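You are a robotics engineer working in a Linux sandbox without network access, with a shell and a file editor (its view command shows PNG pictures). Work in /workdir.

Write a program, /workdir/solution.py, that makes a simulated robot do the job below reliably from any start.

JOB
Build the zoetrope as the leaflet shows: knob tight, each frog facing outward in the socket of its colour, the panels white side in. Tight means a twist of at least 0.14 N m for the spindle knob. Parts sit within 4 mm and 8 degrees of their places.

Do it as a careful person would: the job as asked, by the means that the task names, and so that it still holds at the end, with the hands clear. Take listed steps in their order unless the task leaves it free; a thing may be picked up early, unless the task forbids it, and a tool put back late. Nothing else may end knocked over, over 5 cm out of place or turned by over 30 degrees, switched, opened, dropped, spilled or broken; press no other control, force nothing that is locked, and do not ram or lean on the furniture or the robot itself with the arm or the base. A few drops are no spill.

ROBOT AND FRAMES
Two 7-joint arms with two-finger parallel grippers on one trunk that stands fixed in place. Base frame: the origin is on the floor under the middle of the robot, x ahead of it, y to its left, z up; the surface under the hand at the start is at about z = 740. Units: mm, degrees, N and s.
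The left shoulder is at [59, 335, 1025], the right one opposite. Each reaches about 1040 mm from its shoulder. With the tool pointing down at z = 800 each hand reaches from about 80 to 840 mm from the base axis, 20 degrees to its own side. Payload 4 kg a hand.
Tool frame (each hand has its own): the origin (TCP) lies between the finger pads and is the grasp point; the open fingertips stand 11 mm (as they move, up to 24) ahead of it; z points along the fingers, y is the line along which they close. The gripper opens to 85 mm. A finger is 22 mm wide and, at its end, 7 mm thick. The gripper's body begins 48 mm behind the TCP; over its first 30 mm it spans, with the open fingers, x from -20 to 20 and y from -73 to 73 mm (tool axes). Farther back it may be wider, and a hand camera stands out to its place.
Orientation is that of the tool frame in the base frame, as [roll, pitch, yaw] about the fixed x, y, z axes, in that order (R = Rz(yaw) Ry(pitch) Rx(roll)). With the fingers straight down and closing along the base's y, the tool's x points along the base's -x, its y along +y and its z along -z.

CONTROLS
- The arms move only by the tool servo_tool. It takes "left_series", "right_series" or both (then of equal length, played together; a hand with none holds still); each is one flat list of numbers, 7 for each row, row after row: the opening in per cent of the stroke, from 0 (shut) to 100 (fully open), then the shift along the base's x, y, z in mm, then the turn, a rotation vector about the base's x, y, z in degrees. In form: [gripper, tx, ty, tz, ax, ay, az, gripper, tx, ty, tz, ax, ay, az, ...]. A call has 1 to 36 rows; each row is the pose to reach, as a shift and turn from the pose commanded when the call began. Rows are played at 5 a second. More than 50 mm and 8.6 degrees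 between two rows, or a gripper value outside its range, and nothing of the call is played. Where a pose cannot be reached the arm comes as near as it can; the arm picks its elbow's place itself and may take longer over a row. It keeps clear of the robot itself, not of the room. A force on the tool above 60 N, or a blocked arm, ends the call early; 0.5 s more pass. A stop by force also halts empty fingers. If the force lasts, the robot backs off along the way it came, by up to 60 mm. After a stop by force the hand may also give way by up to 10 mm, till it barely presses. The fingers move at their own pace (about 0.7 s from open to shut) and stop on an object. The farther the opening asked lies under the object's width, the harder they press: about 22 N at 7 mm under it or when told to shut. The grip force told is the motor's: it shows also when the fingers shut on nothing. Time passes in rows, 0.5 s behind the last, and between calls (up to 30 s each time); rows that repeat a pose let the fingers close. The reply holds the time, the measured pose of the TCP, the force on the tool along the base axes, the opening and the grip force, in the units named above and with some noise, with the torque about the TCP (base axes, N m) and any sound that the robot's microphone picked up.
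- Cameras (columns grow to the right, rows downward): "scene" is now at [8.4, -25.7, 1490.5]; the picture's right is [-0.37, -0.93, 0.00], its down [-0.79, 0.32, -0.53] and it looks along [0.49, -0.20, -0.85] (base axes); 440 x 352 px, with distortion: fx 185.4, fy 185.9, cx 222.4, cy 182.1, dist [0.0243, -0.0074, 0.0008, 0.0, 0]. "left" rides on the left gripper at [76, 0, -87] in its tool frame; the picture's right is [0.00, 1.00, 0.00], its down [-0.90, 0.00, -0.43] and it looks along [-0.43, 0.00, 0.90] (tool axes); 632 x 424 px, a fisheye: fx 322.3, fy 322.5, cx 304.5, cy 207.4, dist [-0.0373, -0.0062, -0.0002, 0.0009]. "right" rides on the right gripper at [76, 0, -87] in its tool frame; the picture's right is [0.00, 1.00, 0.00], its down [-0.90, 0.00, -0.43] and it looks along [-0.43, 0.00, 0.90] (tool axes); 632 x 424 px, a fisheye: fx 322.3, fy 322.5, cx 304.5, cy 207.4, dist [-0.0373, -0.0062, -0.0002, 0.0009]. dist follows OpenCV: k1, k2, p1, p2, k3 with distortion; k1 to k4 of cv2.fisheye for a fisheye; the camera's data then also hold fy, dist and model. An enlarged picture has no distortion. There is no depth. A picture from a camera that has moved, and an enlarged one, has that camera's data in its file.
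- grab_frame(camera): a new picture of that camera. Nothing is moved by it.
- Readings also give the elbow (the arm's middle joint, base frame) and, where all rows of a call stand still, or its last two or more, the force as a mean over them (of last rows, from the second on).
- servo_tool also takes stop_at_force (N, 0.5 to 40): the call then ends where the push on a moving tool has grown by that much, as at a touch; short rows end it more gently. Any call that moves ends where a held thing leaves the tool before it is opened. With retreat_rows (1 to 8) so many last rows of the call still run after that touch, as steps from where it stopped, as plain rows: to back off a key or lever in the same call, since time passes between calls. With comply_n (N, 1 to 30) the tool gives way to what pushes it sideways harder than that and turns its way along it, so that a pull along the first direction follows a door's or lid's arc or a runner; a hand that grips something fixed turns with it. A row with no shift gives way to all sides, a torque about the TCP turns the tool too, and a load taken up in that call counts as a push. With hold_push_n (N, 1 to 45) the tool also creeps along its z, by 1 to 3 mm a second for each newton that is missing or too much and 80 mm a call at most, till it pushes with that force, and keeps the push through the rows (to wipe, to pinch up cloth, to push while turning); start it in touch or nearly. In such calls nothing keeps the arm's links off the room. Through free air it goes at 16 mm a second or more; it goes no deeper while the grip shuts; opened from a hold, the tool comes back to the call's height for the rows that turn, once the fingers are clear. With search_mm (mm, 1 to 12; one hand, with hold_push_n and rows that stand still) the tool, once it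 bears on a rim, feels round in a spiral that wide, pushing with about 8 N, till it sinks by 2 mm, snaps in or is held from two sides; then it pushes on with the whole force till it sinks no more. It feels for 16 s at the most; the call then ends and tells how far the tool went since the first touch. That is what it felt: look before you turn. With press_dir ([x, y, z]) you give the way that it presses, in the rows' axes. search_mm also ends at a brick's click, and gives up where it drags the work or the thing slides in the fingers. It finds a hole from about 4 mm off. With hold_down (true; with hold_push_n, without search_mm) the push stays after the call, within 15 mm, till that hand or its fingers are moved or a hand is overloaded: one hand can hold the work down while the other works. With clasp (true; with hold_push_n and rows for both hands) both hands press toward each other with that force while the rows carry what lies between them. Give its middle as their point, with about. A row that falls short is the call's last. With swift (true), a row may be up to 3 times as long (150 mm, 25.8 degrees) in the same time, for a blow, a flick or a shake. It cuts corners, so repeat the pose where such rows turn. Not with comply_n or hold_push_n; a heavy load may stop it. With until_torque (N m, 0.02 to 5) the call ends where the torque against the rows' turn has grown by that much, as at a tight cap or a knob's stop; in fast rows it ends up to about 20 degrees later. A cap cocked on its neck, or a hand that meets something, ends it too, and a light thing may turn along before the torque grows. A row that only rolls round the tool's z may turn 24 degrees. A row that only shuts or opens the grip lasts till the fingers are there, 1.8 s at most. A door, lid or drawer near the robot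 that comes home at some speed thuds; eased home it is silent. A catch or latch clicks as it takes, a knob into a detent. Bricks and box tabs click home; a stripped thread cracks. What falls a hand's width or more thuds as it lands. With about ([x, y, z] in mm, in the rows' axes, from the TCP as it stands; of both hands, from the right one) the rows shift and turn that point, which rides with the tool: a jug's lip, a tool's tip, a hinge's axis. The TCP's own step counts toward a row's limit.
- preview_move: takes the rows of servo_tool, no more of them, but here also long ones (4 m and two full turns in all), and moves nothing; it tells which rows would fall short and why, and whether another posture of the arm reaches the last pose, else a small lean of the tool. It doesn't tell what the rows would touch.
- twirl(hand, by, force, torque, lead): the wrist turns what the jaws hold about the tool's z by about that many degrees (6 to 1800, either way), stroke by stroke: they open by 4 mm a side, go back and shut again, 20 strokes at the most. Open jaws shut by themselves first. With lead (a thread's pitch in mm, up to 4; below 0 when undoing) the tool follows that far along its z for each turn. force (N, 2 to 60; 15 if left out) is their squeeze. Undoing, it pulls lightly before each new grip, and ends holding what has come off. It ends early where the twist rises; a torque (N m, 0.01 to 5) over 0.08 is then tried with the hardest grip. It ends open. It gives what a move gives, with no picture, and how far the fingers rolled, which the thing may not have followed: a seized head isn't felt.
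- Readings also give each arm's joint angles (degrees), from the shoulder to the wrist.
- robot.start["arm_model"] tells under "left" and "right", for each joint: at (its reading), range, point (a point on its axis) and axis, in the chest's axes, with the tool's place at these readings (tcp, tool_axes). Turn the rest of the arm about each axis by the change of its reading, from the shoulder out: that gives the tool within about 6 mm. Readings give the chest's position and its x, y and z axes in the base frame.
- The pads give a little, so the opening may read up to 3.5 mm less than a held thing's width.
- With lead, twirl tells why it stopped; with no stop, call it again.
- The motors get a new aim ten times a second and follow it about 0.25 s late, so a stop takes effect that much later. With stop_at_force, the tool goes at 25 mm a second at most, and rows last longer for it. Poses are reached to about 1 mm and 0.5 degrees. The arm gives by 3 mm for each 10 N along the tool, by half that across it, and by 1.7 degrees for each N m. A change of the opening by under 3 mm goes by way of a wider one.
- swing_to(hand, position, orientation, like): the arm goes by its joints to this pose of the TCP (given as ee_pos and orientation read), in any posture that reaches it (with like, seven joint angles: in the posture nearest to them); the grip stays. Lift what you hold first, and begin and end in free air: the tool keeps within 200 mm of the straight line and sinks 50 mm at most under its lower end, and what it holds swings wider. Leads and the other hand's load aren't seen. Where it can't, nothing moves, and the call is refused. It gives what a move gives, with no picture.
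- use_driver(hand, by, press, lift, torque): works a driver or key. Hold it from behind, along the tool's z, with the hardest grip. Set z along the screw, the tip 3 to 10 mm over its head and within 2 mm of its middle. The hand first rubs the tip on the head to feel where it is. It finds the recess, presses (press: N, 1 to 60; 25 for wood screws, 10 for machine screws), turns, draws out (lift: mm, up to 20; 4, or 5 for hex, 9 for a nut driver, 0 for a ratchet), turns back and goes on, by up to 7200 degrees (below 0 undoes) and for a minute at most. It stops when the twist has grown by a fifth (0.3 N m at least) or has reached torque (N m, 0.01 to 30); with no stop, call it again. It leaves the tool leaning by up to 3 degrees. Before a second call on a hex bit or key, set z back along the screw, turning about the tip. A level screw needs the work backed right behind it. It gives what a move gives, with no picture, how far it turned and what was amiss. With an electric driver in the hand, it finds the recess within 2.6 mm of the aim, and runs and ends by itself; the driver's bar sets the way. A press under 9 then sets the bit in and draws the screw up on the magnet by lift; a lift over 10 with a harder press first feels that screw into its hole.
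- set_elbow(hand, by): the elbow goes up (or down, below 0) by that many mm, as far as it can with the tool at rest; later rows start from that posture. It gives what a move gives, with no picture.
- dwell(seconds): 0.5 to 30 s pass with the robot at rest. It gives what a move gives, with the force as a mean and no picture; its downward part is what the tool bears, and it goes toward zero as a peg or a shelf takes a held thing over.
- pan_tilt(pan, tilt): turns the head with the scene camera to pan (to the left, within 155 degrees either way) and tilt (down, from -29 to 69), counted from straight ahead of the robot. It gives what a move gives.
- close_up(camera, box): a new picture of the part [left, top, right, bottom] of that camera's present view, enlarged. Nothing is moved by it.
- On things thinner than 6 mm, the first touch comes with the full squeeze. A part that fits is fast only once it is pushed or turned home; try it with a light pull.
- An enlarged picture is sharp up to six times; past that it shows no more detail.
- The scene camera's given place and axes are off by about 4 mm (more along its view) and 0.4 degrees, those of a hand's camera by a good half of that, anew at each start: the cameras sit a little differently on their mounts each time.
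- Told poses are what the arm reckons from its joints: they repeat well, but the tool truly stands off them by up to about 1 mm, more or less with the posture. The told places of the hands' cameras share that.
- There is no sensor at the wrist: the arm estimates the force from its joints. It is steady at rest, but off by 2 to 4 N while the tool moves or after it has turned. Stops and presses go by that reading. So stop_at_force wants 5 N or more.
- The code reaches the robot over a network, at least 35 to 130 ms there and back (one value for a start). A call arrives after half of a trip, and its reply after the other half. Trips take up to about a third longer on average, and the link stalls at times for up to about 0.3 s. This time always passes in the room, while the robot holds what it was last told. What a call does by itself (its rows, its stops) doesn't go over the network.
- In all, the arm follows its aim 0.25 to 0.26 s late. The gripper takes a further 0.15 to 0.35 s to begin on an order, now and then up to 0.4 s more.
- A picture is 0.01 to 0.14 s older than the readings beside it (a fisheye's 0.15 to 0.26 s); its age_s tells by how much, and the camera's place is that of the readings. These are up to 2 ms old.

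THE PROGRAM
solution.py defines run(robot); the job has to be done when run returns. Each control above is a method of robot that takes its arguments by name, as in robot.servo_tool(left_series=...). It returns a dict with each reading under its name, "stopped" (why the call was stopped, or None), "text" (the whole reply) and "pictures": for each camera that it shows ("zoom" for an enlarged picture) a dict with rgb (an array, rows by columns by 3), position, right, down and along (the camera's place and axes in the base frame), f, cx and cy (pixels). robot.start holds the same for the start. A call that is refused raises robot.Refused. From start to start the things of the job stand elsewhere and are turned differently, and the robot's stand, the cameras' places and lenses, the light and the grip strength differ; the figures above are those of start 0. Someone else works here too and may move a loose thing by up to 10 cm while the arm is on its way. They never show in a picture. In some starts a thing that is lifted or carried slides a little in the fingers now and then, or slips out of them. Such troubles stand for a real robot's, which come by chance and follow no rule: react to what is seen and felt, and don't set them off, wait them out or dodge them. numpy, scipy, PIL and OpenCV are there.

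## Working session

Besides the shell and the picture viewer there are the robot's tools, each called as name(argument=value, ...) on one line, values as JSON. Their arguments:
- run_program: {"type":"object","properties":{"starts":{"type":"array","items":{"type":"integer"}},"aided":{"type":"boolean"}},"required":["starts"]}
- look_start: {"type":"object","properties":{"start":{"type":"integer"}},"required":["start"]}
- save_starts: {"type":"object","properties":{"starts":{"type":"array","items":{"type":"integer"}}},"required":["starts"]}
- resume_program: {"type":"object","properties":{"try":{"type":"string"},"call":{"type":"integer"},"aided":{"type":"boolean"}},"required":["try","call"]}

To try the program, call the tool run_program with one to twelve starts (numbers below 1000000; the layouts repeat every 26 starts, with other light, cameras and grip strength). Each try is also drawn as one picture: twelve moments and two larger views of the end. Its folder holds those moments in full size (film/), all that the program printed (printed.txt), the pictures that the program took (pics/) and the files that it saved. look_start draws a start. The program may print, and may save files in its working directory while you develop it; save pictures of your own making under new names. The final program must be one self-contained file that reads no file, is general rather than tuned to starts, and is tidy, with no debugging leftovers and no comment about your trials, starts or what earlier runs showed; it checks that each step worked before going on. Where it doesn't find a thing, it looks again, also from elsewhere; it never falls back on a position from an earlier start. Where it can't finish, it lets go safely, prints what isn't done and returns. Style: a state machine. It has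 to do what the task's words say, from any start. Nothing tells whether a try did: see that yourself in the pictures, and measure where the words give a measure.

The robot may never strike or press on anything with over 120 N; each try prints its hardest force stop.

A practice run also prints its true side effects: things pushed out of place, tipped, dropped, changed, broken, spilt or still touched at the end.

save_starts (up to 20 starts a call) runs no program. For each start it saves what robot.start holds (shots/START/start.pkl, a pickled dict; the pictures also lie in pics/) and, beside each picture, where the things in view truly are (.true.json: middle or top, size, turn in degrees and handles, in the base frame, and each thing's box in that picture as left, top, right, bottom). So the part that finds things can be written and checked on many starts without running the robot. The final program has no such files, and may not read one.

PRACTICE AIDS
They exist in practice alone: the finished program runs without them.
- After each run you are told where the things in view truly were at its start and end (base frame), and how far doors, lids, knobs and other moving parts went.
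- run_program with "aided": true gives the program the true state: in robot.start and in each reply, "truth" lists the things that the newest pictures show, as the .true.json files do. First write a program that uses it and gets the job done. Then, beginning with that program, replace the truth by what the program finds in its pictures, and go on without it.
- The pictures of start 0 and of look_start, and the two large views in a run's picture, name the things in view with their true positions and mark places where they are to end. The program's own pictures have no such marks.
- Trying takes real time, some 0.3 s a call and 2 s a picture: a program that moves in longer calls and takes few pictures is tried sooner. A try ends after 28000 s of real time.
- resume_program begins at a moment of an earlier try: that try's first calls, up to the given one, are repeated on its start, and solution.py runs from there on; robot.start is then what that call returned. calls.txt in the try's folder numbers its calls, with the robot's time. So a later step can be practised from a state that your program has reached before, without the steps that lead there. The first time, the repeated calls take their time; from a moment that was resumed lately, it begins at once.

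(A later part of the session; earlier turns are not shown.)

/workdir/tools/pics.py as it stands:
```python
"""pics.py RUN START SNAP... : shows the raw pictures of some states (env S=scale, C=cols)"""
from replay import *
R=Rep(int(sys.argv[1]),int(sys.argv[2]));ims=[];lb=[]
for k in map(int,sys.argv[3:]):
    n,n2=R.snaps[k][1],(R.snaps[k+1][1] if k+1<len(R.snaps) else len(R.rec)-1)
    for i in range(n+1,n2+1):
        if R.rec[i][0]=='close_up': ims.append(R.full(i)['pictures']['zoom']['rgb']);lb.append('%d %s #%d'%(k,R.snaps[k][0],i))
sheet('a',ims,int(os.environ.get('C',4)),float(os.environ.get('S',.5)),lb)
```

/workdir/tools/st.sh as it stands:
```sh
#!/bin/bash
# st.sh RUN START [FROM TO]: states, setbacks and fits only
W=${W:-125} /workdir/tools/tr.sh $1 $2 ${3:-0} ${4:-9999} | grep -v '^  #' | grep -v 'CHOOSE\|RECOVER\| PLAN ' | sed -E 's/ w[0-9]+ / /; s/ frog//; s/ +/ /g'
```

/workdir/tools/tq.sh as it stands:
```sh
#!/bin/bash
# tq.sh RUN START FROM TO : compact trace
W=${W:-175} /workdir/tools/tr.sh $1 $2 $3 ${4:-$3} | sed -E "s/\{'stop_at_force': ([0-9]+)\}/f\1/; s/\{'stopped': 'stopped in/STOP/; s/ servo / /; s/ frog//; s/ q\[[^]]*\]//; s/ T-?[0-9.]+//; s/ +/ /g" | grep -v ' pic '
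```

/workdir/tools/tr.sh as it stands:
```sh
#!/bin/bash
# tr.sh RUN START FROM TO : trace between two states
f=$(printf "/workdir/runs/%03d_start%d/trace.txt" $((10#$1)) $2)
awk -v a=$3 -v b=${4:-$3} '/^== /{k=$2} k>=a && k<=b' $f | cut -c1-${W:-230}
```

```bash
cd /workdir; cat src/50_plan.py
```

```text
# --------------------------------------------------------------------------
# Planning: which arm, which grasp, which way
# --------------------------------------------------------------------------

CRUISE = 850.0      # The hand and its load cross the table above this height.
TAKE_OFF = 780.0    # A load is lifted straight up to this height at least.
STANDOFF = 50.0     # A grasp is looked at once more from so far back.
PLAY = 9.0          # The fingers open by so much to let go.
STEEP = 133.0       # Near the table the fingers point down by this much at least, counted from straight up.


class Way(Enum):
    """What follows when a part has been taken."""

    DIRECT = auto()     # It goes to its seat.
    HANDED = auto()     # The other hand looks at it and, if need be, takes it over.
    ASIDE = auto()      # It is put down at a better place.


Plan = namedtuple("Plan", "cost arm grasp way station spin", defaults=(Way.DIRECT, None, 0.0))


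def raised(tool, body, height):
    """A tool pose lifted until a body of balls in its frame is above this height."""
    return tool.shifted(UP * max(0.0, height - (tool(body[:, :3])[:, 2] - body[:, 3]).min()))


def laden(opening, part, held):
    """The balls of a gripper and of the part that it holds at this pose in the tool frame."""
    return np.r_[gripper_body(round(opening)), np.c_[held(part.body[:, :3]), part.body[:, 3]]]


def lookouts(part, tool):
    """The two tool poses from which a part in the other hand is looked at before it is taken at this pose."""
    back = backed(tool, 2 * STANDOFF)
    return [back.shifted(back.R[:, 1] * side * max(50.0, part.size)) for side in (-0.7, 0.7)]


def tightness(gap, room):
    """The cost of a pose that leaves this gap to other things and this room to the arm's limits."""
    return np.inf if gap < 1.0 or room < 0 else max(0.0, 8 - gap) + max(0.0, 10 - room) / 3


def cheapest(plans, count=None):
    return sorted((plan for plan in plans if plan[0] < np.inf), key=lambda plan: plan[0])[:count]


def one_per_grasp(plans, count):
    return cheapest({id(plan.grasp): plan for plan in reversed(plans)}.values(), count)


class Planner:
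    def __init__(self, rig, scene):
        self.rig, self.scene = rig, scene

    def route(self, arm, goal, part=None, held=None):
        """Rows that take an arm up, across and down to a pose, clear of everything; None if there is no way.

        A load goes slowly, no higher than it must, and away from the table's edge.
        """
        other, start = self.rig.other(arm), arm.pose
        solids = np.r_[self.scene.solids(part), moved(other.pose, gripper_solids(other.width))]
        body = laden(arm.width, part, held) if part else gripper_body(round(max(arm.width, arm.opening)))
        pace, lowest, slope = (0.75 * PACE, TAKE_OFF, 0.5 * PACE) if part else (PACE, CRUISE, 0.0)
        first, last = raised(start, body, lowest), raised(goal, body, CRUISE)

        def least_height(row, pose):
            return next((height for height in np.arange(min(CRUISE, lowest + slope * row), CRUISE + 190, 20)
                         if clearance(solids, body, raised(pose, body, height), 15) > 14), None)

        def by_way_of(detour):
            across = [first] + arm.leg(first, last, pace / (1 + abs(detour) / 200), arm.joints[6])
            bulge = np.sin(np.pi * np.r_[0, eased(len(across) - 1)]) * detour * min(1.0, len(across) / 19)
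            across = [pose.shifted(EX * by) for pose, by in zip(across, bulge)]
            heights = list(itertools.takewhile(bool, itertools.starmap(least_height, enumerate(across))))
            if len(heights) < len(across):
                return None
            apart = np.maximum(0, abs(np.subtract.outer(range(len(across)), range(len(across)))) - 1)
            rows = [raised(pose, body, height) for pose, height in zip(across, (heights - slope * apart).max(1))]
            if arm.room(*rows, winding=False) < -1 or any(clearance(solids, body, pose, 15) < 12 for pose in rows):
                return None
            up, down = arm.leg(start, rows[0], PACE / 2), arm.leg(rows[-1], goal, PACE / 2)
            return up * int(start.gap(rows[0])[0] > 0) + rows[1:] + down * int(rows[-1].gap(goal)[0] > 0.01)

        def risk(rows):
            places = [(pose @ held)(part.middle) for pose in rows]
            return sum((place[2] - TABLE) * (1 + max(0.0, 170 - self.scene.from_edge(place)) / 20) for place in places)

        ways = filter(None, map(by_way_of, (0, 65, 130, -130) if part else (0, -130, 130)))
        return min(ways, key=risk, default=None) if part else next(ways, None)

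    def viewpoints(self, arm, thing, point, distance):
        """Pairs of tool poses, best first, that show a point of a thing from two sides.

        A panel is looked at from both its sides if it stands, else face on.
        """
        solids, screens, found = self.scene.solids(), self.scene.solids(thing), []
        face = thing.pose.R[:, 0] if isinstance(thing, Panel) else np.zeros(3)
        on_edge = isinstance(thing, Panel) and thing.stands
        for yaw, (pitch, aside), farther in itertools.product(
                arm.pose.yaw + np.arange(0, 360, 30), ((0, 0), (0, 14), (-15, 0), (-30, 10)), (0, 50)):
            axes = fingers_down(yaw, pitch)
            look = axes @ turn(-EY * aside) @ UP
            middle = Pose(axes, point - axes @ LENS - (distance + farther) * look)
            pair = [middle.shifted(side * (level(heading(face)) if on_edge else axes[:, 1])) for side in (-42, 42)]
            room = arm.room(*pair)
            if room > 0:
                gap = min(clearance(solids, gripper_body(STROKE), pose) for pose in pair)
                sight = np.concatenate([np.linspace(point, pose(LENS), 28)[3:] for pose in pair])
                hidden = max(0.0, 22 - distances(screens, sight).min()) ** 2 / 12 - 16 * abs(face @ look) * (not on_edge)
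                cost = arm.pose.gap(middle)[1] / 40 + (aside - 2 * pitch + farther / 2) / 10 + hidden / 2
                found.append((tightness(gap - 16, room) + cost, sorted(pair, key=lambda pose: arm.pose.gap(pose)[0])))
        return [pair for _, pair in cheapest(found, 12)]

    def picks(self, part, grasps, count=12, more_solids=()):
        """The best ways to take a part where it is."""
        others = self.scene.solids(part)
        solids = np.array([*others, *more_solids])
        covered = clearance(others, part.body, part.pose.shifted(UP * 20), 1) < 0
        steep = [(grasp.cost + (180 - tool.tilt) / 15 + 10 * covered + 5 * part.fumbled(grasp), grasp, tool)
                 for grasp in grasps for tool in [part.pose @ grasp.tool] if tool.tilt > STEEP]
        found = []
        for cost, grasp, tool in cheapest(steep):
            if len(found) >= count and cost > found[-1].cost - 4:
                break
            gap = clearance(solids, gripper_body(grasp.opening), tool, 8)
            if gap > 1:
                gap = min([gap, clearance(solids, gripper_body(grasp.width), tool, 8)] + [
                    clearance(solids, gripper_body(grasp.opening), backed(tool, by), 8) for by in (20, STANDOFF)])
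                sight = np.linspace(part.place, backed(tool, STANDOFF)(LENS), 30)[5:]
                cost += max(0.0, 12 - distances(others, sight).min()) / 2
                lifted = raised(tool, laden(grasp.width, part, grasp.tool.inv()), CRUISE + 25)
                stops = tool, backed(tool, STANDOFF), lifted
                found = cheapest(found + [Plan(cost + 2 * arm.parked + tightness(gap, arm.room(*stops)), arm, grasp)
                                          for arm in self.rig.arms.values() if arm not in part.barred], count)
        return found

    def spare_picks(self, part, count=12, more_solids=()):
        return self.picks(part, part.spare_grasps(), count, [*moved(part.pose, part.solids[1:]), *more_solids])

    def seatings(self, part, picks, spin, daring):
        """The ways on from these picks into a seat, if the platter is first spun by this angle.

        daring is how much of the margins of reach and clearance may be used up.
        """
        scene, found = self.scene, []
        axis = Pose(p=scene.foot.pose.p)
        spun = axis @ Pose(turn(UP * spin)) @ axis.inv()
        built = [thing for thing in scene.parts if thing.fitted]
        solids = np.concatenate([scene.solids(part, *built)] + [moved(spun @ it.pose, it.solids) for it in built])
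        for pick, station in itertools.product(picks, scene.stations(part)):
            seat = spun @ self.seat_for(pick.arm, part, station, pick.grasp.tool)
            tool, load = seat @ pick.grasp.tool, laden(pick.grasp.width, part, pick.grasp.tool.inv())
            above = raised(tool, load, CRUISE + (50 if isinstance(part, Panel) else 25))
            room = pick.arm.room(tool, above.shifted(part.sidestep * seat.R[:, 0]))
            if room + daring > 0:
                gap = clearance(solids, gripper_body(pick.grasp.width + PLAY), tool, 8)
                found.append(pick._replace(cost=pick.cost + tightness(gap + daring, room + daring),
                                           station=station, spin=spin))
        return cheapest(found)

    def seat_for(self, arm, part, station, tool):
        """A part's seat; for a round part, turned so that the arm's last joint is far from its limits."""
        seat = self.scene.seat(part, station)
        if station is None:
            wrist = arm.posture(seat @ tool)[0][6]
            seat = seat @ Pose(turn(UP * arm.sign * (wrist - np.clip(wrist, -90, 90))))
        return seat

    def after_spin(self, part, picks, daring):
        """The ways into a seat after the least spin that brings many seats into reach."""
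        def rank(plans):
            spin = plans[0].spin
            return plans[0].cost - 2 * len({plan.station for plan in plans}) + abs(spin) / 60 + (spin > 0)

        spins = [] if self.scene.stations(part) == [None] else np.arange(-180, 180, 22.5)
        options = [self.seatings(part, picks, spin, daring) for spin in spins if spin]
        return [plan._replace(cost=plan.cost + 8) for plan in min(filter(None, options), key=rank, default=[])]

    def ways_in(self, part, picks, daring):
        """The ways into a seat, with a spin only if one is needed."""
        plans = self.seatings(part, picks, 0.0, daring)
        if not picks or (plans and plans[0].cost < picks[0].cost + 14):
            return plans
        return cheapest(plans + self.after_spin(part, picks, daring))

    def plans(self, part, aside):
        """The ways, best first, to take a part and build it in, or only to put it aside."""
        def then(way, cost, picks):
            return [pick._replace(cost=pick.cost + cost, way=way) for pick in picks]

        picks = self.picks(part, part.grasps(), 36)
        if picks and isinstance(part, Panel) and not part.stands:
            return then(Way.HANDED, 30, picks)
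        direct = [] if aside else self.ways_in(part, picks, -0.5)
        if direct or (picks and not isinstance(part, Panel)):
            return direct or then(Way.ASIDE, 30, picks)
        return (then(Way.ASIDE if aside else Way.HANDED, 30, self.spare_picks(part))
                or then(Way.ASIDE, 40, self.picks(part, part.rough_grasps())))

    def hub_turns(self, arm, spin):
        """Tool poses at which an arm can take the platter's hub and spin it, best first."""
        platter, found = self.scene.platter, []
        solids = self.scene.solids(platter, self.scene.knob)
        for yaw in np.arange(0, 360, 11.25):
            tool = platter.pose @ Pose(turn(UP * yaw)) @ Platter.HUB_GRASP.tool
            wrist = arm.posture(tool)[0][6]
            room = min(arm.room(tool, tool.shifted(UP * 100)), (168 - abs(wrist - arm.sign * spin)) / 2)
            gap = clearance(solids, gripper_body(Platter.HUB_GRASP.opening), tool, 8)
            found.append((tightness(gap, room) + abs(wrist - arm.joints[6]) / 90, tool))
        return [tool for _, tool in cheapest(found, 6)]

    def takeovers(self, giver, part, held):
        """The ways to take a part out of the hand that holds it, such that it can then be built in.

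        A panel whose top is not free is taken by its foot, to be handed back.
        """
        fingers, taker = moved(held.inv(), gripper_solids(giver.width + PLAY)), self.rig.other(giver)

        def gap(grasp):
            body, before = gripper_body(grasp.opening), lookouts(part, grasp.tool) + [backed(grasp.tool, STANDOFF)]
            return min(clearance(fingers, body, grasp.tool) + 1, *(clearance(fingers, body, at) - 15 for at in before))

        def free(grasps, way):
            return cheapest([Plan(grasp.cost + tightness(gap(grasp), 10), taker, grasp, way) for grasp in grasps], 40)

        picks = free(part.grasps(), Way.ASIDE if part is self.scene.knob else Way.DIRECT)
        if not picks and isinstance(part, Panel):
            return free(part.from_other_end(part.grasps()), Way.HANDED)
        return one_per_grasp(self.ways_in(part, picks, -0.5) or picks, 10)

    def meetings(self, giver, part, held):
        """Poses of a part, best first, at which the other hand can take it over, each with that hand's grasp."""
        taker, solids = self.rig.other(giver), self.scene.solids(part)
        takeovers, found = self.takeovers(giver, part, held), []
        if not takeovers:
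            return []
        for rise, slant, roll, place in itertools.product((45, 20, 0, 65), (0, 25, -25), range(0, 360, 20),
                                                          block((400, 470, 540), (0, 100, -100), (900, 980))):
            pose = Pose(turn(UP * taker.sign * (90 + slant)) @ turn(EY * (90 - rise)) @ turn(UP * roll), place)
            pose = Panel.upended(pose) if takeovers[0].way is Way.HANDED else pose
            give = pose @ held.inv()
            if give.R[2, 2] < 0.1 and give.R[1, 2] * taker.sign > 0.3:
                room = giver.room(give, backed(give, 2 * STANDOFF))
                over_drum = norm((place - self.scene.foot.pose.p)[:2]) < 190
                risk = 3 * over_drum + place[2] / 60 + max(0.0, 200 - self.scene.from_edge(place)) / 20
                for plan in takeovers if room > 3 else ():
                    take = pose @ plan.grasp.tool
                    both = min(room, taker.room(take, backed(take, 2 * STANDOFF)))
                    found.append((plan.cost + risk + tightness(8, both / 2 - 2) + abs(slant) / 25
                                  + giver.pose.gap(give)[1] / 90, pose, plan.grasp))
        clear = ((pose, grasp) for _, pose, grasp in cheapest(found, 500) if all(
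            clearance(solids, gripper_body(STROKE), backed(pose @ tool, by)) > 25
            for tool in (held.inv(), grasp.tool) for by in (0, 2 * STANDOFF)))
        return list(itertools.islice(clear, 30))

    def blocking(self):
        """The parts that must be found or moved before the platter can go onto the spindle."""
        scene = self.scene
        if scene.platter.fitted or not scene.platter.pose:
            return []
        if norm((scene.platter.place - scene.foot.pose.p)[:2]) < Platter.RADIUS + 50:
            return [scene.platter]
        return [part for part in scene.small_loose_parts() if not part.pose or self.in_the_way(part)]

    def in_the_way(self, part):
        """Whether a loose part would be under the platter, or too near it to be taken, once that is on."""
        drum = moved(self.scene.foot.pose, post(Platter.RADIUS + 4, 0, Foot.COLLAR + Platter.RIM))
        gap = clearance(drum, part.body, part.pose, 60)
        if gap > 50 or gap < 3:
            return gap < 3
        if part.pose.tilt > 20:
            return not self.spare_picks(part, 1, drum)
        return not self.picks(part, part.grasps(), 1, drum)

    def free_spots(self, arm, part, held):
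        """Poses, best first, at which a held part can be put down; upright, if the grasp allows it."""
        if held.tilt > STEEP:
            if isinstance(part, Panel):
                return [part.rack_pose @ station for station in STATIONS[::4]]
            axes = turn(UP * part.pose.yaw)
        else:
            axes = (arm.pose.R if arm.pose.tilt > STEEP else fingers_down(arm.pose.yaw)) @ held.R
        options = (self.spots_for(arm, part, held, Pose(turn(UP * by) @ axes)) for by in (0, 90, -90, 180))
        return next(filter(None, options), [])

    def spots_for(self, arm, part, held, turned):
        """The free spots for a part that is turned like this, if possible near by and in reach of both arms."""
        scene, found = self.scene, []
        solids = scene.solids(part)
        for spot in scene.work_area():
            under = {scene.ground(at, part) for at in spot + arc(0.6 * part.size, 0, 8)[:, 0]}
            if len(under) == 1 and norm(spot - scene.foot.pose.p) > Platter.RADIUS + 30 + min(part.size, 90):
                pose = turned.shifted((spot - turned(part.middle)) * (1, 1, 0) + UP * (max(under) - part.lowest(turned)))
                tool = pose @ held.inv()
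                stops = tool, tool.shifted(UP * 130)
                gap = min(clearance(solids, laden(arm.width + 20, part, held), tool.shifted(UP * 30)) - 21,
                          clearance(solids[solids[:, 11] > max(under)], part.body, pose) - 12)
                other = min(6.0, tightness(8, self.rig.other(arm).room(*stops, winding=False)))
                far = norm(spot - part.place) + max(0.0, 200 - scene.from_edge(spot)) ** 2 / 12
                found.append((tightness(gap, arm.room(*stops)) + other + far / 60, pose))
        return [pose for _, pose in cheapest(found, 6)]
```

```bash
cd /workdir; tools/st.sh 25 92 150 168 | cut -c1-200; tools/tq.sh 25 92 157 158 | cut -c1-220; cd tools; C=3 S=500 python3 pics.py 25 92 107 143 157 162
```

```text
== 150 TAKE_OVER panel 3 right t1547.2 [540.6 101.1 898.7] y89.2 t70.5 m0.83 
 refit m0.59 d[-0. 0.2 -0. ] r[0.1 0. 0.1] tip [ 0.1 0. -0. ]
 refit m0.71 d[ 3.2 -0. 5.7] r[ 0.1 -19.1 -0.4] tip [-27.3 -0.3 7. ]
== 151 CARRY panel 3 left t1562.2 [540.5 101.2 898.6] y89.0 t70.6 m0.83 
 refit m0.82 d[1.2 0.8 0.6] r[0. 0. 1.7] tip [1.2 0.8 0.6]
 platter [545.3 -104.7 772.8] y74.7 t0.0 d [1.2 0.8 0.6] 1.7
 refit m0.83 d[-0. 0. -0.1] r[ 0.1 -0. 0.3] tip [-0.1 -0.2 -0.1]
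 refit m0.80 d[-0.8 -0.5 -0.6] r[ 0. 0. -0.] tip [-0.8 -0.5 -0.6]
 platter [544.5 -105.3 772.3] y74.6 t0.0 d [-0.8 -0.5 -0.6] -0.0
 refit m0.81 d[ 0. -0.4 0. ] r[0. 0.1 0. ] tip [ 0.2 -0.4 0. ]
== 152 INSERT panel 3 left t1595.6 [511.8 -226.3 808.8] y74.3 t0.2 m0.83 c0.4 st4 spin0.0
== 153 RELEASE panel 3 left t1603.5 [517.1 -207.8 777.3] y74.5 t0.2 m0.83 
 refit m0.79 d[ 0.6 0.7 -0.1] r[ 0. 0. -0.1] tip [ 0.6 0.7 -0.1]
 platter [545.1 -104.6 772.2] y74.5 t0.0 d [ 0.6 0.7 -0.1] -0.1
 refit m0.96 d[-0. -0. 0.1] r[0.5 0.1 0.2] tip [ 0.2 -0.8 0.1]
== 155 LOCATE panel 2 left t1608.7 [416.6 322.1 751.0] y-0.9 t0.0 m0.00 
 refit m0.81 d[ 0. -0.3 0.8] r[-0.2 1.1 0.1] tip [-1.7 -0.6 0.8]
== 157 SPIN panel 2 left t1624.9 [414.9 321.5 751.2] y-0.8 t1.1 m0.81 c8.6 st5 spin-90.0
 refit m0.88 d[-0. -0.8 0.7] r[-0. -0. 0.] tip [-0. -0.8 0.7]
 platter [545.1 -105.3 772.8] y74.5 t0.0 d [-0. -0.8 0.7] 0.0
!! spin: the fingers met something on the way to the hub
== 160 LOCATE panel 2 left t1635.7 [414.9 321.5 751.2] y-0.8 t1.1 m0.81 
 refit m0.89 d[-0.4 -0.6 -0.3] r[ 0.2 -0.6 -0. ] tip [ 0.5 -0.2 -0.3]
== 162 SPIN panel 2 left t1640.7 [415.4 321.3 751.1] y-0.9 t0.5 m0.89 c8.5 st5 spin-90.0
 refit m0.85 d[-0.7 -0.3 -0.8] r[ 0. 0. -0.2] tip [-0.7 -0.3 -0.8]
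 platter [544.4 -105.6 772.1] y74.3 t0.0 d [-0.7 -0.3 -0.8] -0.2
!! spin: the fingers met something on the way to the hub
== 165 LOCATE panel 2 left t1652.0 [415.4 321.3 751.1] y-0.9 t0.5 m0.89 
 refit m0.87 d[ 0. 0.1 -0.1] r[-0.1 -0.1 0. ] tip [ 0.2 0. -0.1]
== 167 SPIN panel 2 left t1656.8 [415.7 321.4 751.0] y-0.8 t0.4 m0.87 c8.5 st5 spin-90.0
 refit m0.89 d[0.3 0.1 0.3] r[-0. -0. -0.] tip [0.3 0.1 0.3]
 platter [544.7 -105.5 772.4] y74.3 t0.0 d [0.3 0.1 0.3] -0.0
!! spin: the fingers met something on the way to the hub
== 157 SPIN panel 2 left t1624.9 w2592 [414.9 321.5 751.2] y-0.8 t1.1 m0.81 c8.6 st5 spin-90.0
 #808 t1628.8 l [544.7,-103.9,905.3] [-179.7,0.3,74.7] F[4.0,1.4,-7.4] w42.2 
 refit m0.88 d[-0. -0.8 0.7] r[-0. -0. 0.] tip [-0. -0.8 0.7]
 platter [545.1 -105.3 772.8] y74.5 t0.0 d [-0. -0.8 0.7] 0.0
 #810 t1631.1 l [546.2,-105.8,886.5] [179.8,-0.2,74.8] F[3.2,1.0,-7.5] w42.2 
 #811 t1633.7 l [548.1,-104.7,859.6] [179.4,0.0,74.6] F[-1.6,-0.5,1.1] w42.2 f8 STOP row 10 (left ha
!! spin: the fingers met something on the way to the hub
== 158 RECOVER panel 2 left t1633.7 w2603 [414.9 321.5 751.2] y-0.8 t1.1 m0.81 
 #812 t1635.7 l [547.9,-104.7,909.5] [179.4,0.0,74.6] F[-0.5,-0.9,-0.4] w42.2 Traceback (most recent call last):
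  File "/workdir/tools/pics.py", line 8, in <module>
    sheet('a',ims,int(os.environ.get('C',4)),float(os.environ.get('S',.5)),lb)
    ~~~~~^^^^^^^^^^^^^^^^^^^^^^^^^^^^^^^^^^^^^^^^^^^^^^^^^^^^^^^^^^^^^^^^^^^^^
  File "/workdir/tools/lib.py", line 15, in sheet
    ims=[cv2.resize(i if i.ndim==3 else np.dstack([i]*3),None,fx=scale,fy=scale,interpolation=cv2.INTER_AREA if scale<1 else cv2.INTER_CUBIC) for i in ims]
         ~~~~~~~~~~^^^^^^^^^^^^^^^^^^^^^^^^^^^^^^^^^^^^^^^^^^^^^^^^^^^^^^^^^^^^^^^^^^^^^^^^^^^^^^^^^^^^^^^^^^^^^^^^^^^^^^^^^^^^^^^^^^^^^^^^^^
cv2.error: OpenCV(4.12.0) /io/opencv/modules/core/src/alloc.cpp:73: error: (-4:Insufficient memory) Failed to allocate 299568000000 bytes in function 'OutOfMemoryError'
```

View /workdir/pics/a.png

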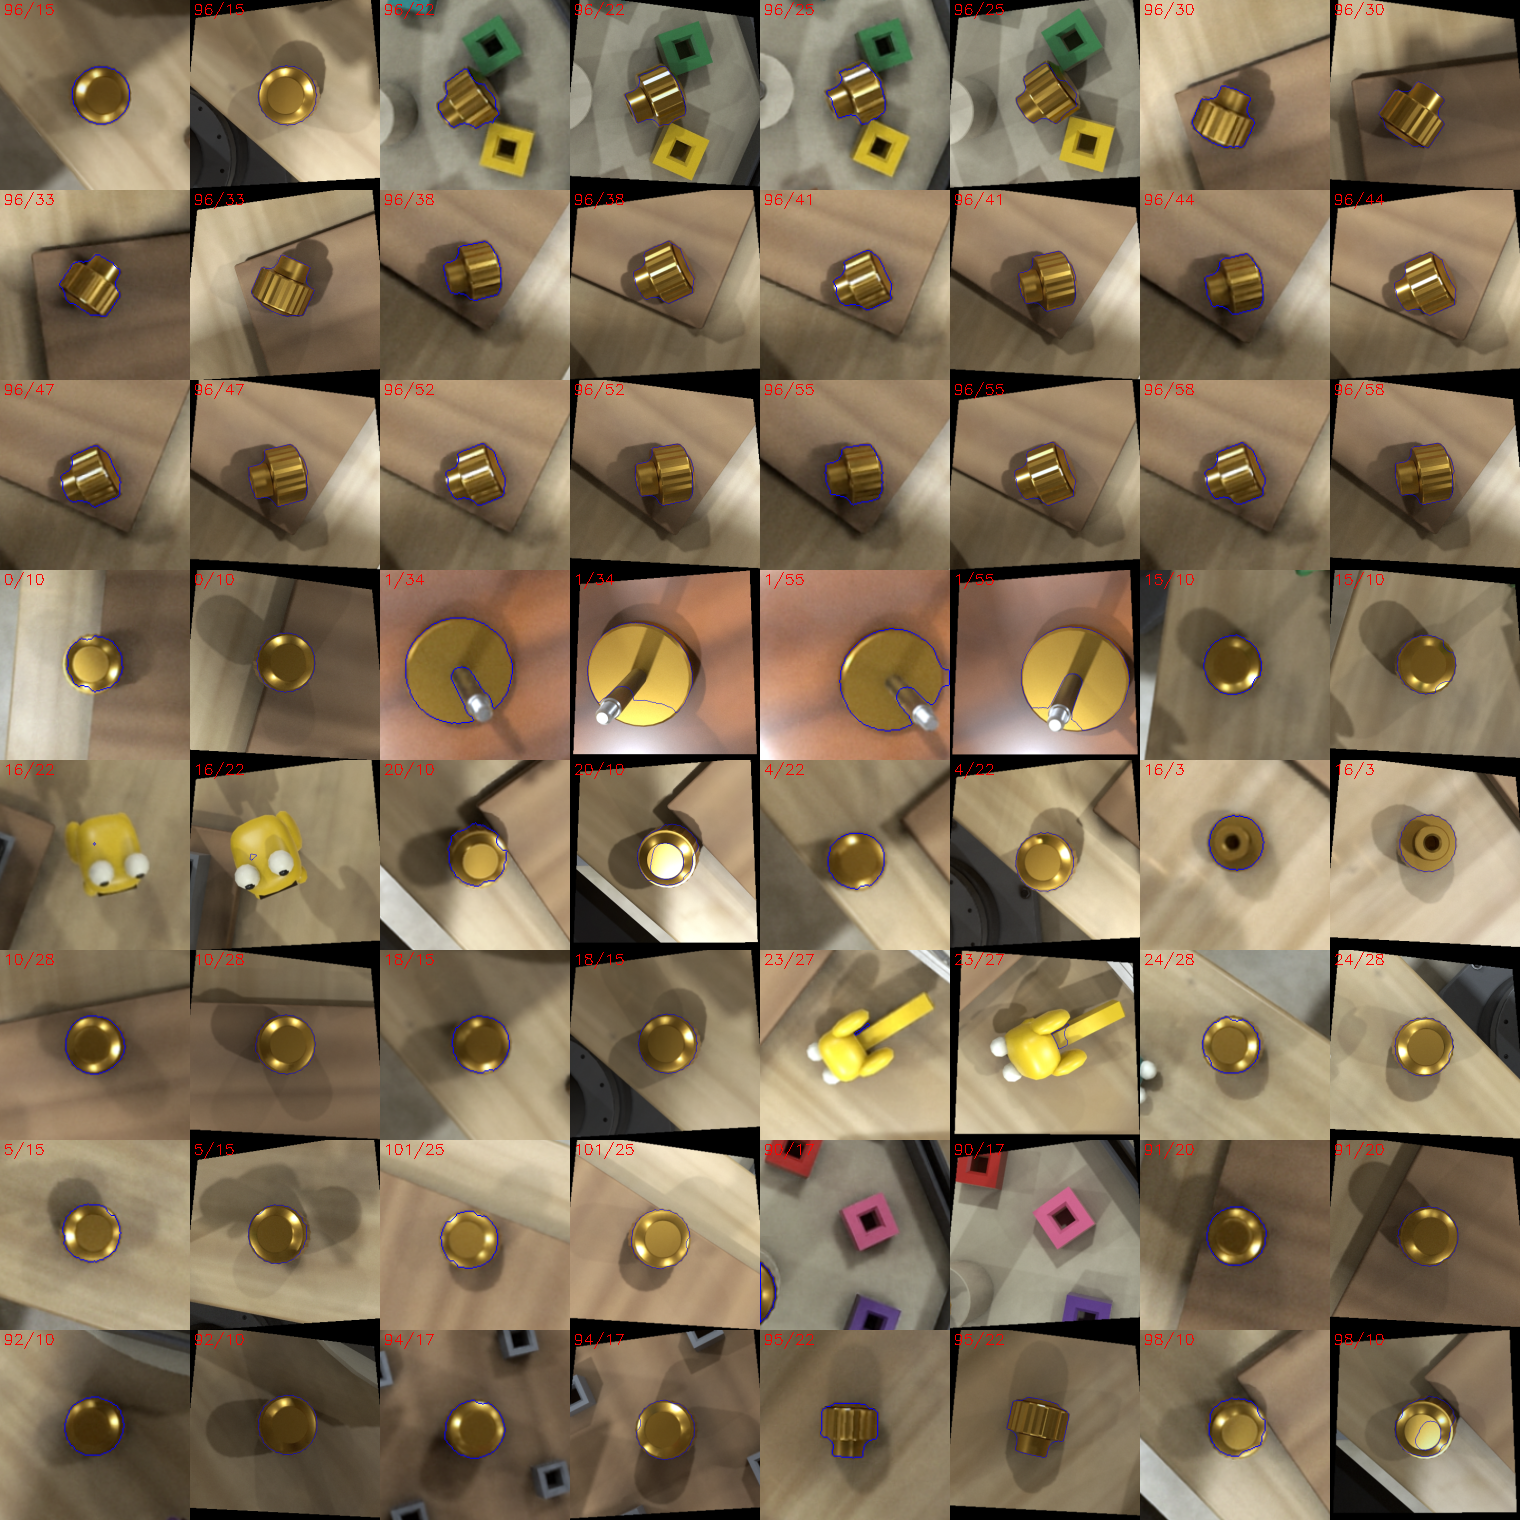

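```bash
cd /workdir; tools/st.sh 25 92 107 116 | cut -c1-160; cd tools; C=3 S=0.7 python3 pics.py 25 92 157 162 111
```

```text
== 107 CARRY panel 6 left t1024.7 [568.1 320.5 751.1] y-0.8 t0.1 m0.90 
!! test drop panel 6 [432.8 -163.2 954.3] y-62.1 t179.5
!! carry: dropped
== 109 SEARCH panel 6 left t1035.1 None m0.00 
== 111 LOCATE panel 6 left t1170.5 [432.8 -161.1 735.5] y29.1 t9.3 m0.64 
 refit m0.71 d[-0.8 -1.1 -0.2] r[ 0. -0. 0.1] tip [-0.8 -1.1 -0.2]
 refit m0.70 d[-1.3 0.4 -0.3] r[-0. -0. -0.4] tip [-1.3 0.4 -0.3]
 refit m0.71 d[-1.3 0.5 -0.2] r[-0. -0. -1.9] tip [-1.3 0.5 -0.2]
 platter [543.6 -105.7 772.1] y73.1 t0.0 d [-0.8 -1.1 -0.2] 0.1
 refit m0.38 d[ 2.6 -0.1 0.8] r[ 0.6 -0.1 0.2] tip [ 2.3 -1. 0.8]
 refit m0.36 d[ 2.1 -2.8 1.2] r[-8.8 -2.5 -1.8] tip [-1.6 11.3 0. ]
== 113 LOCATE panel 5 left t1200.5 [530.6 320.3 751.0] y-0.9 t0.0 m0.00 
 refit m0.91 d[-0.6 -0.6 -0.1] r[-0.1 0. 0.2] tip [-0.6 -0.9 -0.1]
== 115 PICK panel 5 left t1219.2 [529.9 319.4 751.1] y-0.7 t0.1 m0.91 c0.5 st0 spin0.0
 refit m0.78 d[-0.1 0.5 0. ] r[0.1 0. 0.1] tip [-0. 0.3 0. ]
== 116 CARRY panel 5 left t1241.6 [530.2 319.4 751.1] y-0.8 t0.2 m0.91 
 refit m0.95 d[-1. -0.9 0.5] r[-0. 0. -0.2] tip [-1. -0.9 0.5]
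 platter [542.6 -106.6 772.6] y72.9 t0.0 d [-1. -0.9 0.5] -0.2
 refit m0.87 d[-0.3 -0.3 0.1] r[0.1 0.1 0.1] tip [-0.2 -0.5 0.1]
 refit m0.93 d[1.1 0.9 0.2] r[-0. -0. 0.1] tip [1.1 0.9 0.2]
 platter [543.7 -105.7 772.7] y73.0 t0.0 d [1.1 0.9 0.2] 0.1
 refit m0.90 d[ 0.4 0.6 -0.1] r[-0.1 0. 0.1] tip [ 0.5 0.7 -0.1]
```

View /workdir/pics/a.png

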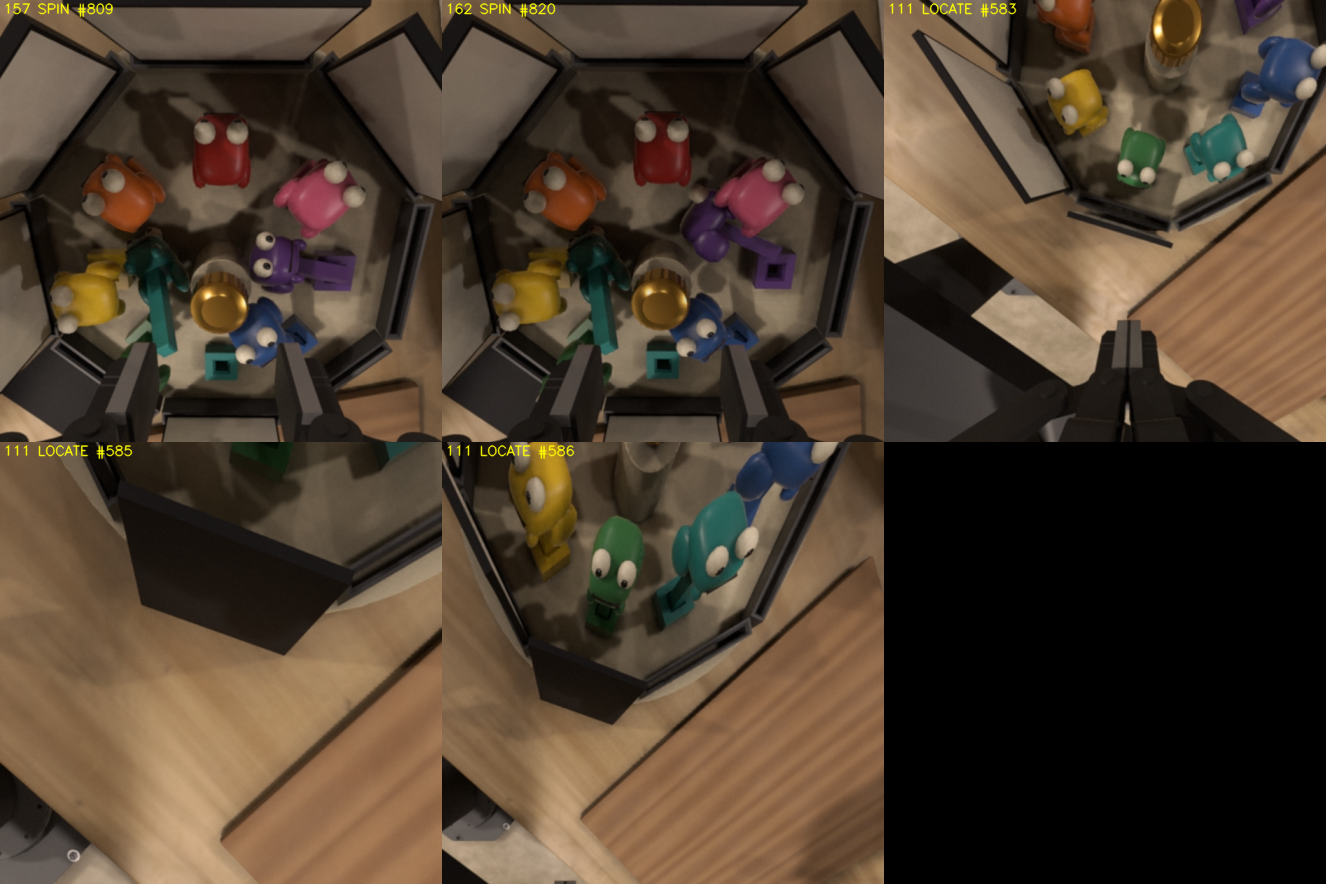

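```bash
cd /workdir; tools/st.sh 25 100 135 204 | cut -c1-150 | grep -v "^ platter" | head -90; cd tools; C=4 S=0.6 python3 pics.py 25 100 139 142 156 202
```

```text
== 135 CARRY panel 2 left t1429.6 [409.1 309.2 751.1] y-0.2 t0.7 m0.86 
!! carry: the left arm stopped in row 6 (left hand): the held thing left the tool; the commanded pose is now the measured one
== 137 SEARCH panel 2 left t1440.8 None m0.00 
== 139 LOCATE panel 2 right t1580.1 [579.7 -83.5 777.4] y163.8 t25.2 m0.60 
 refit m0.94 d[0.2 0.2 0.9] r[-0. -0. 0.2] tip [0.2 0.2 0.9]
 refit m0.19 d[-2.4 -0. 0.8] r[ 0.2 1.2 -0.2] tip [-0.4 -0.4 0.7]
 refit m0.44 d[ 3.1 1.7 -2.2] r[0.3 6.9 0. ] tip [14.2 1.2 -2.9]
!! locate: the panel 2 is not where it was
== 142 LOCATE panel 2 right t1619.5 [584.0 -84.7 772.9] y164.1 t19.7 m0.35 
 refit m0.90 d[-0.6 0.4 -0.1] r[-0. 0. 0.1] tip [-0.6 0.4 -0.1]
 refit m0.21 d[-0.2 -0.2 0.7] r[0.2 0.2 0.4] tip [ 0.1 -0.6 0.7]
 refit m0.41 d[ 3.1 0.7 -3.1] r[-0.3 6.1 -0. ] tip [12.9 1.1 -3.6]
!! locate: the panel 2 is not where it was
== 145 LOCATE panel 2 right t1640.9 [578.9 -84.0 779.3] y163.9 t25.3 m0.28 
 refit m0.96 d[ 0.2 -0.3 0. ] r[-0. -0. -0.] tip [ 0.2 -0.3 0. ]
 refit m0.29 d[ -2. -0. -15.3] r[-0.4 1.1 -0.6] tip [ -0.2 0.6 -15.3]
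 refit m0.43 d[ 3.3 1.2 -4.2] r[-1.1 7.1 -0.1] tip [14.7 2.9 -4.9]
!! locate: the panel 2 is not where it was
== 147 SEARCH panel 2 right t1660.9 None m0.02 
== 149 LOCATE panel 2 right t1798.4 [712.8 44.3 778.9] y173.8 t32.8 m0.36 
!! locate: the panel 2 is not where it was
== 152 LOCATE panel 2 right t1840.5 [712.4 43.3 779.3] y176.4 t31.9 m0.28 
!! locate: the panel 2 is not where it was
== 154 SEARCH panel 2 right t1857.9 None m0.07 
== 156 LOCATE panel 2 right t1999.2 [579.9 -83.8 777.6] y163.5 t25.1 m0.36 
 refit m0.95 d[ 0.2 -0.2 0.1] r[-0. -0. -0.] tip [ 0.2 -0.2 0.1]
 refit m0.28 d[ -1.9 0. -16.1] r[-0.5 1. -0.5] tip [ -0.3 0.8 -16.1]
 refit m0.40 d[ 2.9 1.7 -3.8] r[-1. 8.6 -0.2] tip [16.8 3.3 -4.9]
!! locate: the panel 2 is not where it was
== 158 SEARCH panel 2 right t2037.3 None m0.00 
== 160 LOCATE panel 2 left t2176.8 [751.0 238.7 762.9] y-83.6 t89.9 m0.35 
!! locate: the panel 2 is not where it was
== 162 SEARCH panel 2 left t2212.6 None m0.16 
== 164 LOCATE panel 2 left t2358.6 [733.7 305.1 742.2] y-2.3 t78.9 m0.53 
!! locate: the panel 2 is not where it was
== 166 SEARCH panel 2 left t2390.9 None m0.23 
== 168 LOCATE panel 1 right t2515.0 [372.1 310.1 751.0] y-0.2 t0.0 m0.00 
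 refit m0.93 d[-1.6 0.2 -0.7] r[-0. 0.4 0.4] tip [-2.2 0.2 -0.7]
== 170 PICK panel 1 right t2539.1 [369.9 310.3 751.0] y0.2 t0.4 m0.93 c4.8 st5 spin0.0
 refit m0.93 d[-0.4 -0.6 0. ] r[-0. 0.1 0. ] tip [-0.2 -0.6 0. ]
== 171 CARRY panel 1 right t2554.7 [370.5 310.5 751.0] y0.2 t0.4 m0.93 
 refit m0.87 d[-0.7 0.6 -0.3] r[-0. -0. 0.1] tip [-0.7 0.6 -0.3]
 refit m0.68 d[-0.3 -0.3 -0.7] r[-0.1 -0.2 -0.6] tip [-0.7 -0.2 -0.7]
 refit m0.95 d[-0. 0. -0.] r[-0. 0. 0.] tip [-0. 0. -0.]
 refit m0.66 d[-0.1 -0. 0. ] r[-0.1 -0. -0. ] tip [-0.1 0.2 0. ]
== 172 INSERT panel 1 right t2569.2 [508.9 -231.2 808.0] y70.1 t0.1 m0.93 c0.0 st5 spin0.0
== 173 RELEASE panel 1 right t2575.6 [515.3 -212.1 777.6] y69.6 t0.1 m0.93 
 refit m0.90 d[-0.2 -0.2 0.1] r[-0. -0. -0.4] tip [-0.2 -0.2 0.1]
 refit m0.84 d[ 0.3 -0.1 0.1] r[-0.1 0.1 0.1] tip [0.5 0.1 0.1]
== 175 LOCATE panel 7 left t2580.7 [570.5 238.8 750.9] y-4.1 t4.3 m0.96 
 refit m0.92 d[-0.9 0.4 -0.1] r[0.5 0.6 0.2] tip [-1.9 1.2 -0.2]
== 177 PICK panel 7 left t2596.4 [568.6 239.9 751.2] y-3.9 t3.6 m0.92 c16.6 st0 spin0.0
 refit m0.94 d[ 0.2 -0.2 0. ] r[-0.1 0.2 -0.1] tip [ 0.5 -0. 0. ]
== 178 CARRY panel 7 left t2612.3 [568.6 239.5 751.1] y-3.9 t3.5 m0.92 
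 refit m0.74 d[ 1.1 -0.8 0.7] r[-0. 0. -0.3] tip [ 1.1 -0.8 0.7]
 refit m0.74 d[ 0.6 -1.2 0.7] r[ 0. 0. -0.8] tip [ 0.6 -1.2 0.7]
 refit m0.36 d[-4.8 2.5 -0.4] r[ 0. -0. 0.4] tip [-4.8 2.5 -0.4]
 refit m0.85 d[ 0.1 0.1 -1.1] r[-0. -0.5 0.1] tip [-0.7 0.1 -1.1]
 refit m0.71 d[-0.3 0.8 -0.3] r[0. 0. 0.] tip [-0.3 0.8 -0.3]
 refit m0.70 d[ 0.1 0.8 -0.3] r[ 0. 0. -0.5] tip [ 0.1 0.8 -0.3]
 refit m0.34 d[-2.3 1.3 0. ] r[ 0. -0. 0.5] tip [-2.3 1.3 0. ]
 refit m0.78 d[-0.2 -0.1 0.3] r[ 0. 0.3 -0.2] tip [ 0.2 -0.1 0.3]
== 179 INSERT panel 7 left t2633.6 [667.8 -61.1 807.5] y-155.4 t0.5 m0.92 c1.3 st0 spin0.0
== 180 RELEASE panel 7 left t2641.3 [650.0 -71.0 778.2] y-155.9 t0.2 m0.92 
 refit m0.72 d[-0.3 -1. -0.9] r[ 0. -0. -0.2] tip [-0.3 -1. -0.9]
 refit m0.72 d[-0.7 -0.8 -0.9] r[ 0. -0. -0.7] tip [-0.7 -0.8 -0.9]
 refit m0.71 d[-0.7 -0.8 -0.8] r[ 0. -0. 0.] tip [-0.7 -0.8 -0.8]
 refit m0.82 d[-0.1 -0. -0.9] r[-0.6 0. -0.4] tip [-0.1 1. -0.9]
== 182 LOCATE panel 6 left t2646.6 [562.1 309.6 751.0] y-0.2 t0.0 m0.00 
 refit m0.72 d[-5.7 -0.3 1.1] r[ 0.1 -3.2 0. ] tip [-0.5 -0.1 1.2]
== 184 SPIN panel 6 left t2654.9 [561.5 309.5 751.2] y-0.1 t3.2 m0.72 c8.7 st6 spin-90.0
 refit m0.87 d[-1.1 1.3 1.3] r[ 0. 0. -0.] tip [-1.1 1.3 1.3]
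 refit m0.90 d[ 1. -0.4 -0.7] r[0. 0. 1.] tip [ 1. -0.4 -0.7]
== 186 PICK panel 6 left t2675.7 [561.5 309.5 751.2] y-0.1 t3.2 m0.72 c0.7 st6 spin0.0
 refit m0.88 d[-0.4 -0.6 0. ] r[-0. 0.1 0. ] tip [-0.2 -0.6 0. ]
== 187 CARRY panel 6 left t2690.9 [562.1 309.7 751.2] y-0.1 t3.2 m0.72 
 refit m0.93 d[-0.3 -0.3 -0.1] r[-0. 0. -0.] tip [-0.3 -0.3 -0.1]
 refit m0.91 d[-0.3 0.1 -0.6] r[-0.1 -0. -0. ] tip [-0.3 0.2 -0.6]
 refit m0.87 d[ 0.2 0.4 -0.4] r[-0. 0. 0.] tip [ 0.2 0.4 -0.4]
 refit m0.89 d[ 0. -0.4 0.1] r[-0. 0.1 -0. ] tip [ 0.2 -0.4 0.1]
== 188 INSERT panel 6 left t2703.7 [437.3 -167.0 808.1] y25.1 t0.2 m0.72 c0.0 st6 spin0.0
== 189 RELEASE panel 6 left t2710.6 [457.1 -158.2 778.0] y25.1 t0.1 m0.72 
 refit m0.78 d[ 0.7 -0.1 0.1] r[-0. 0. -0.1] tip [ 0.7 -0.1 0.1]
 refit m0.94 d[-0. -0.1 -0.5] r[-0.2 -0.2 -0.3] tip [-0.4 0.3 -0.5]
== 191 LOCATE panel 2 left t2715.7 [409.5 -92.1 848.3] y79.3 t169.1 m0.37 
!! locate: the panel 2 is not where it was
== 193 SEARCH panel 2 left t2724.5 None m0.00 
== 195 LOCATE panel 2 left t2868.0 [581.8 -139.5 778.5] y73.9 t24.7 m0.62 
 refit m0.87 d[-0.4 -0.2 0. ] r[-0. 0. 0.1] tip [-0.4 -0.2 0. ]
 refit m0.24 d[0. 0.1 0. ] r[-0.3 -0.1 0.7] tip [-0.1 0.5 0. ]
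```

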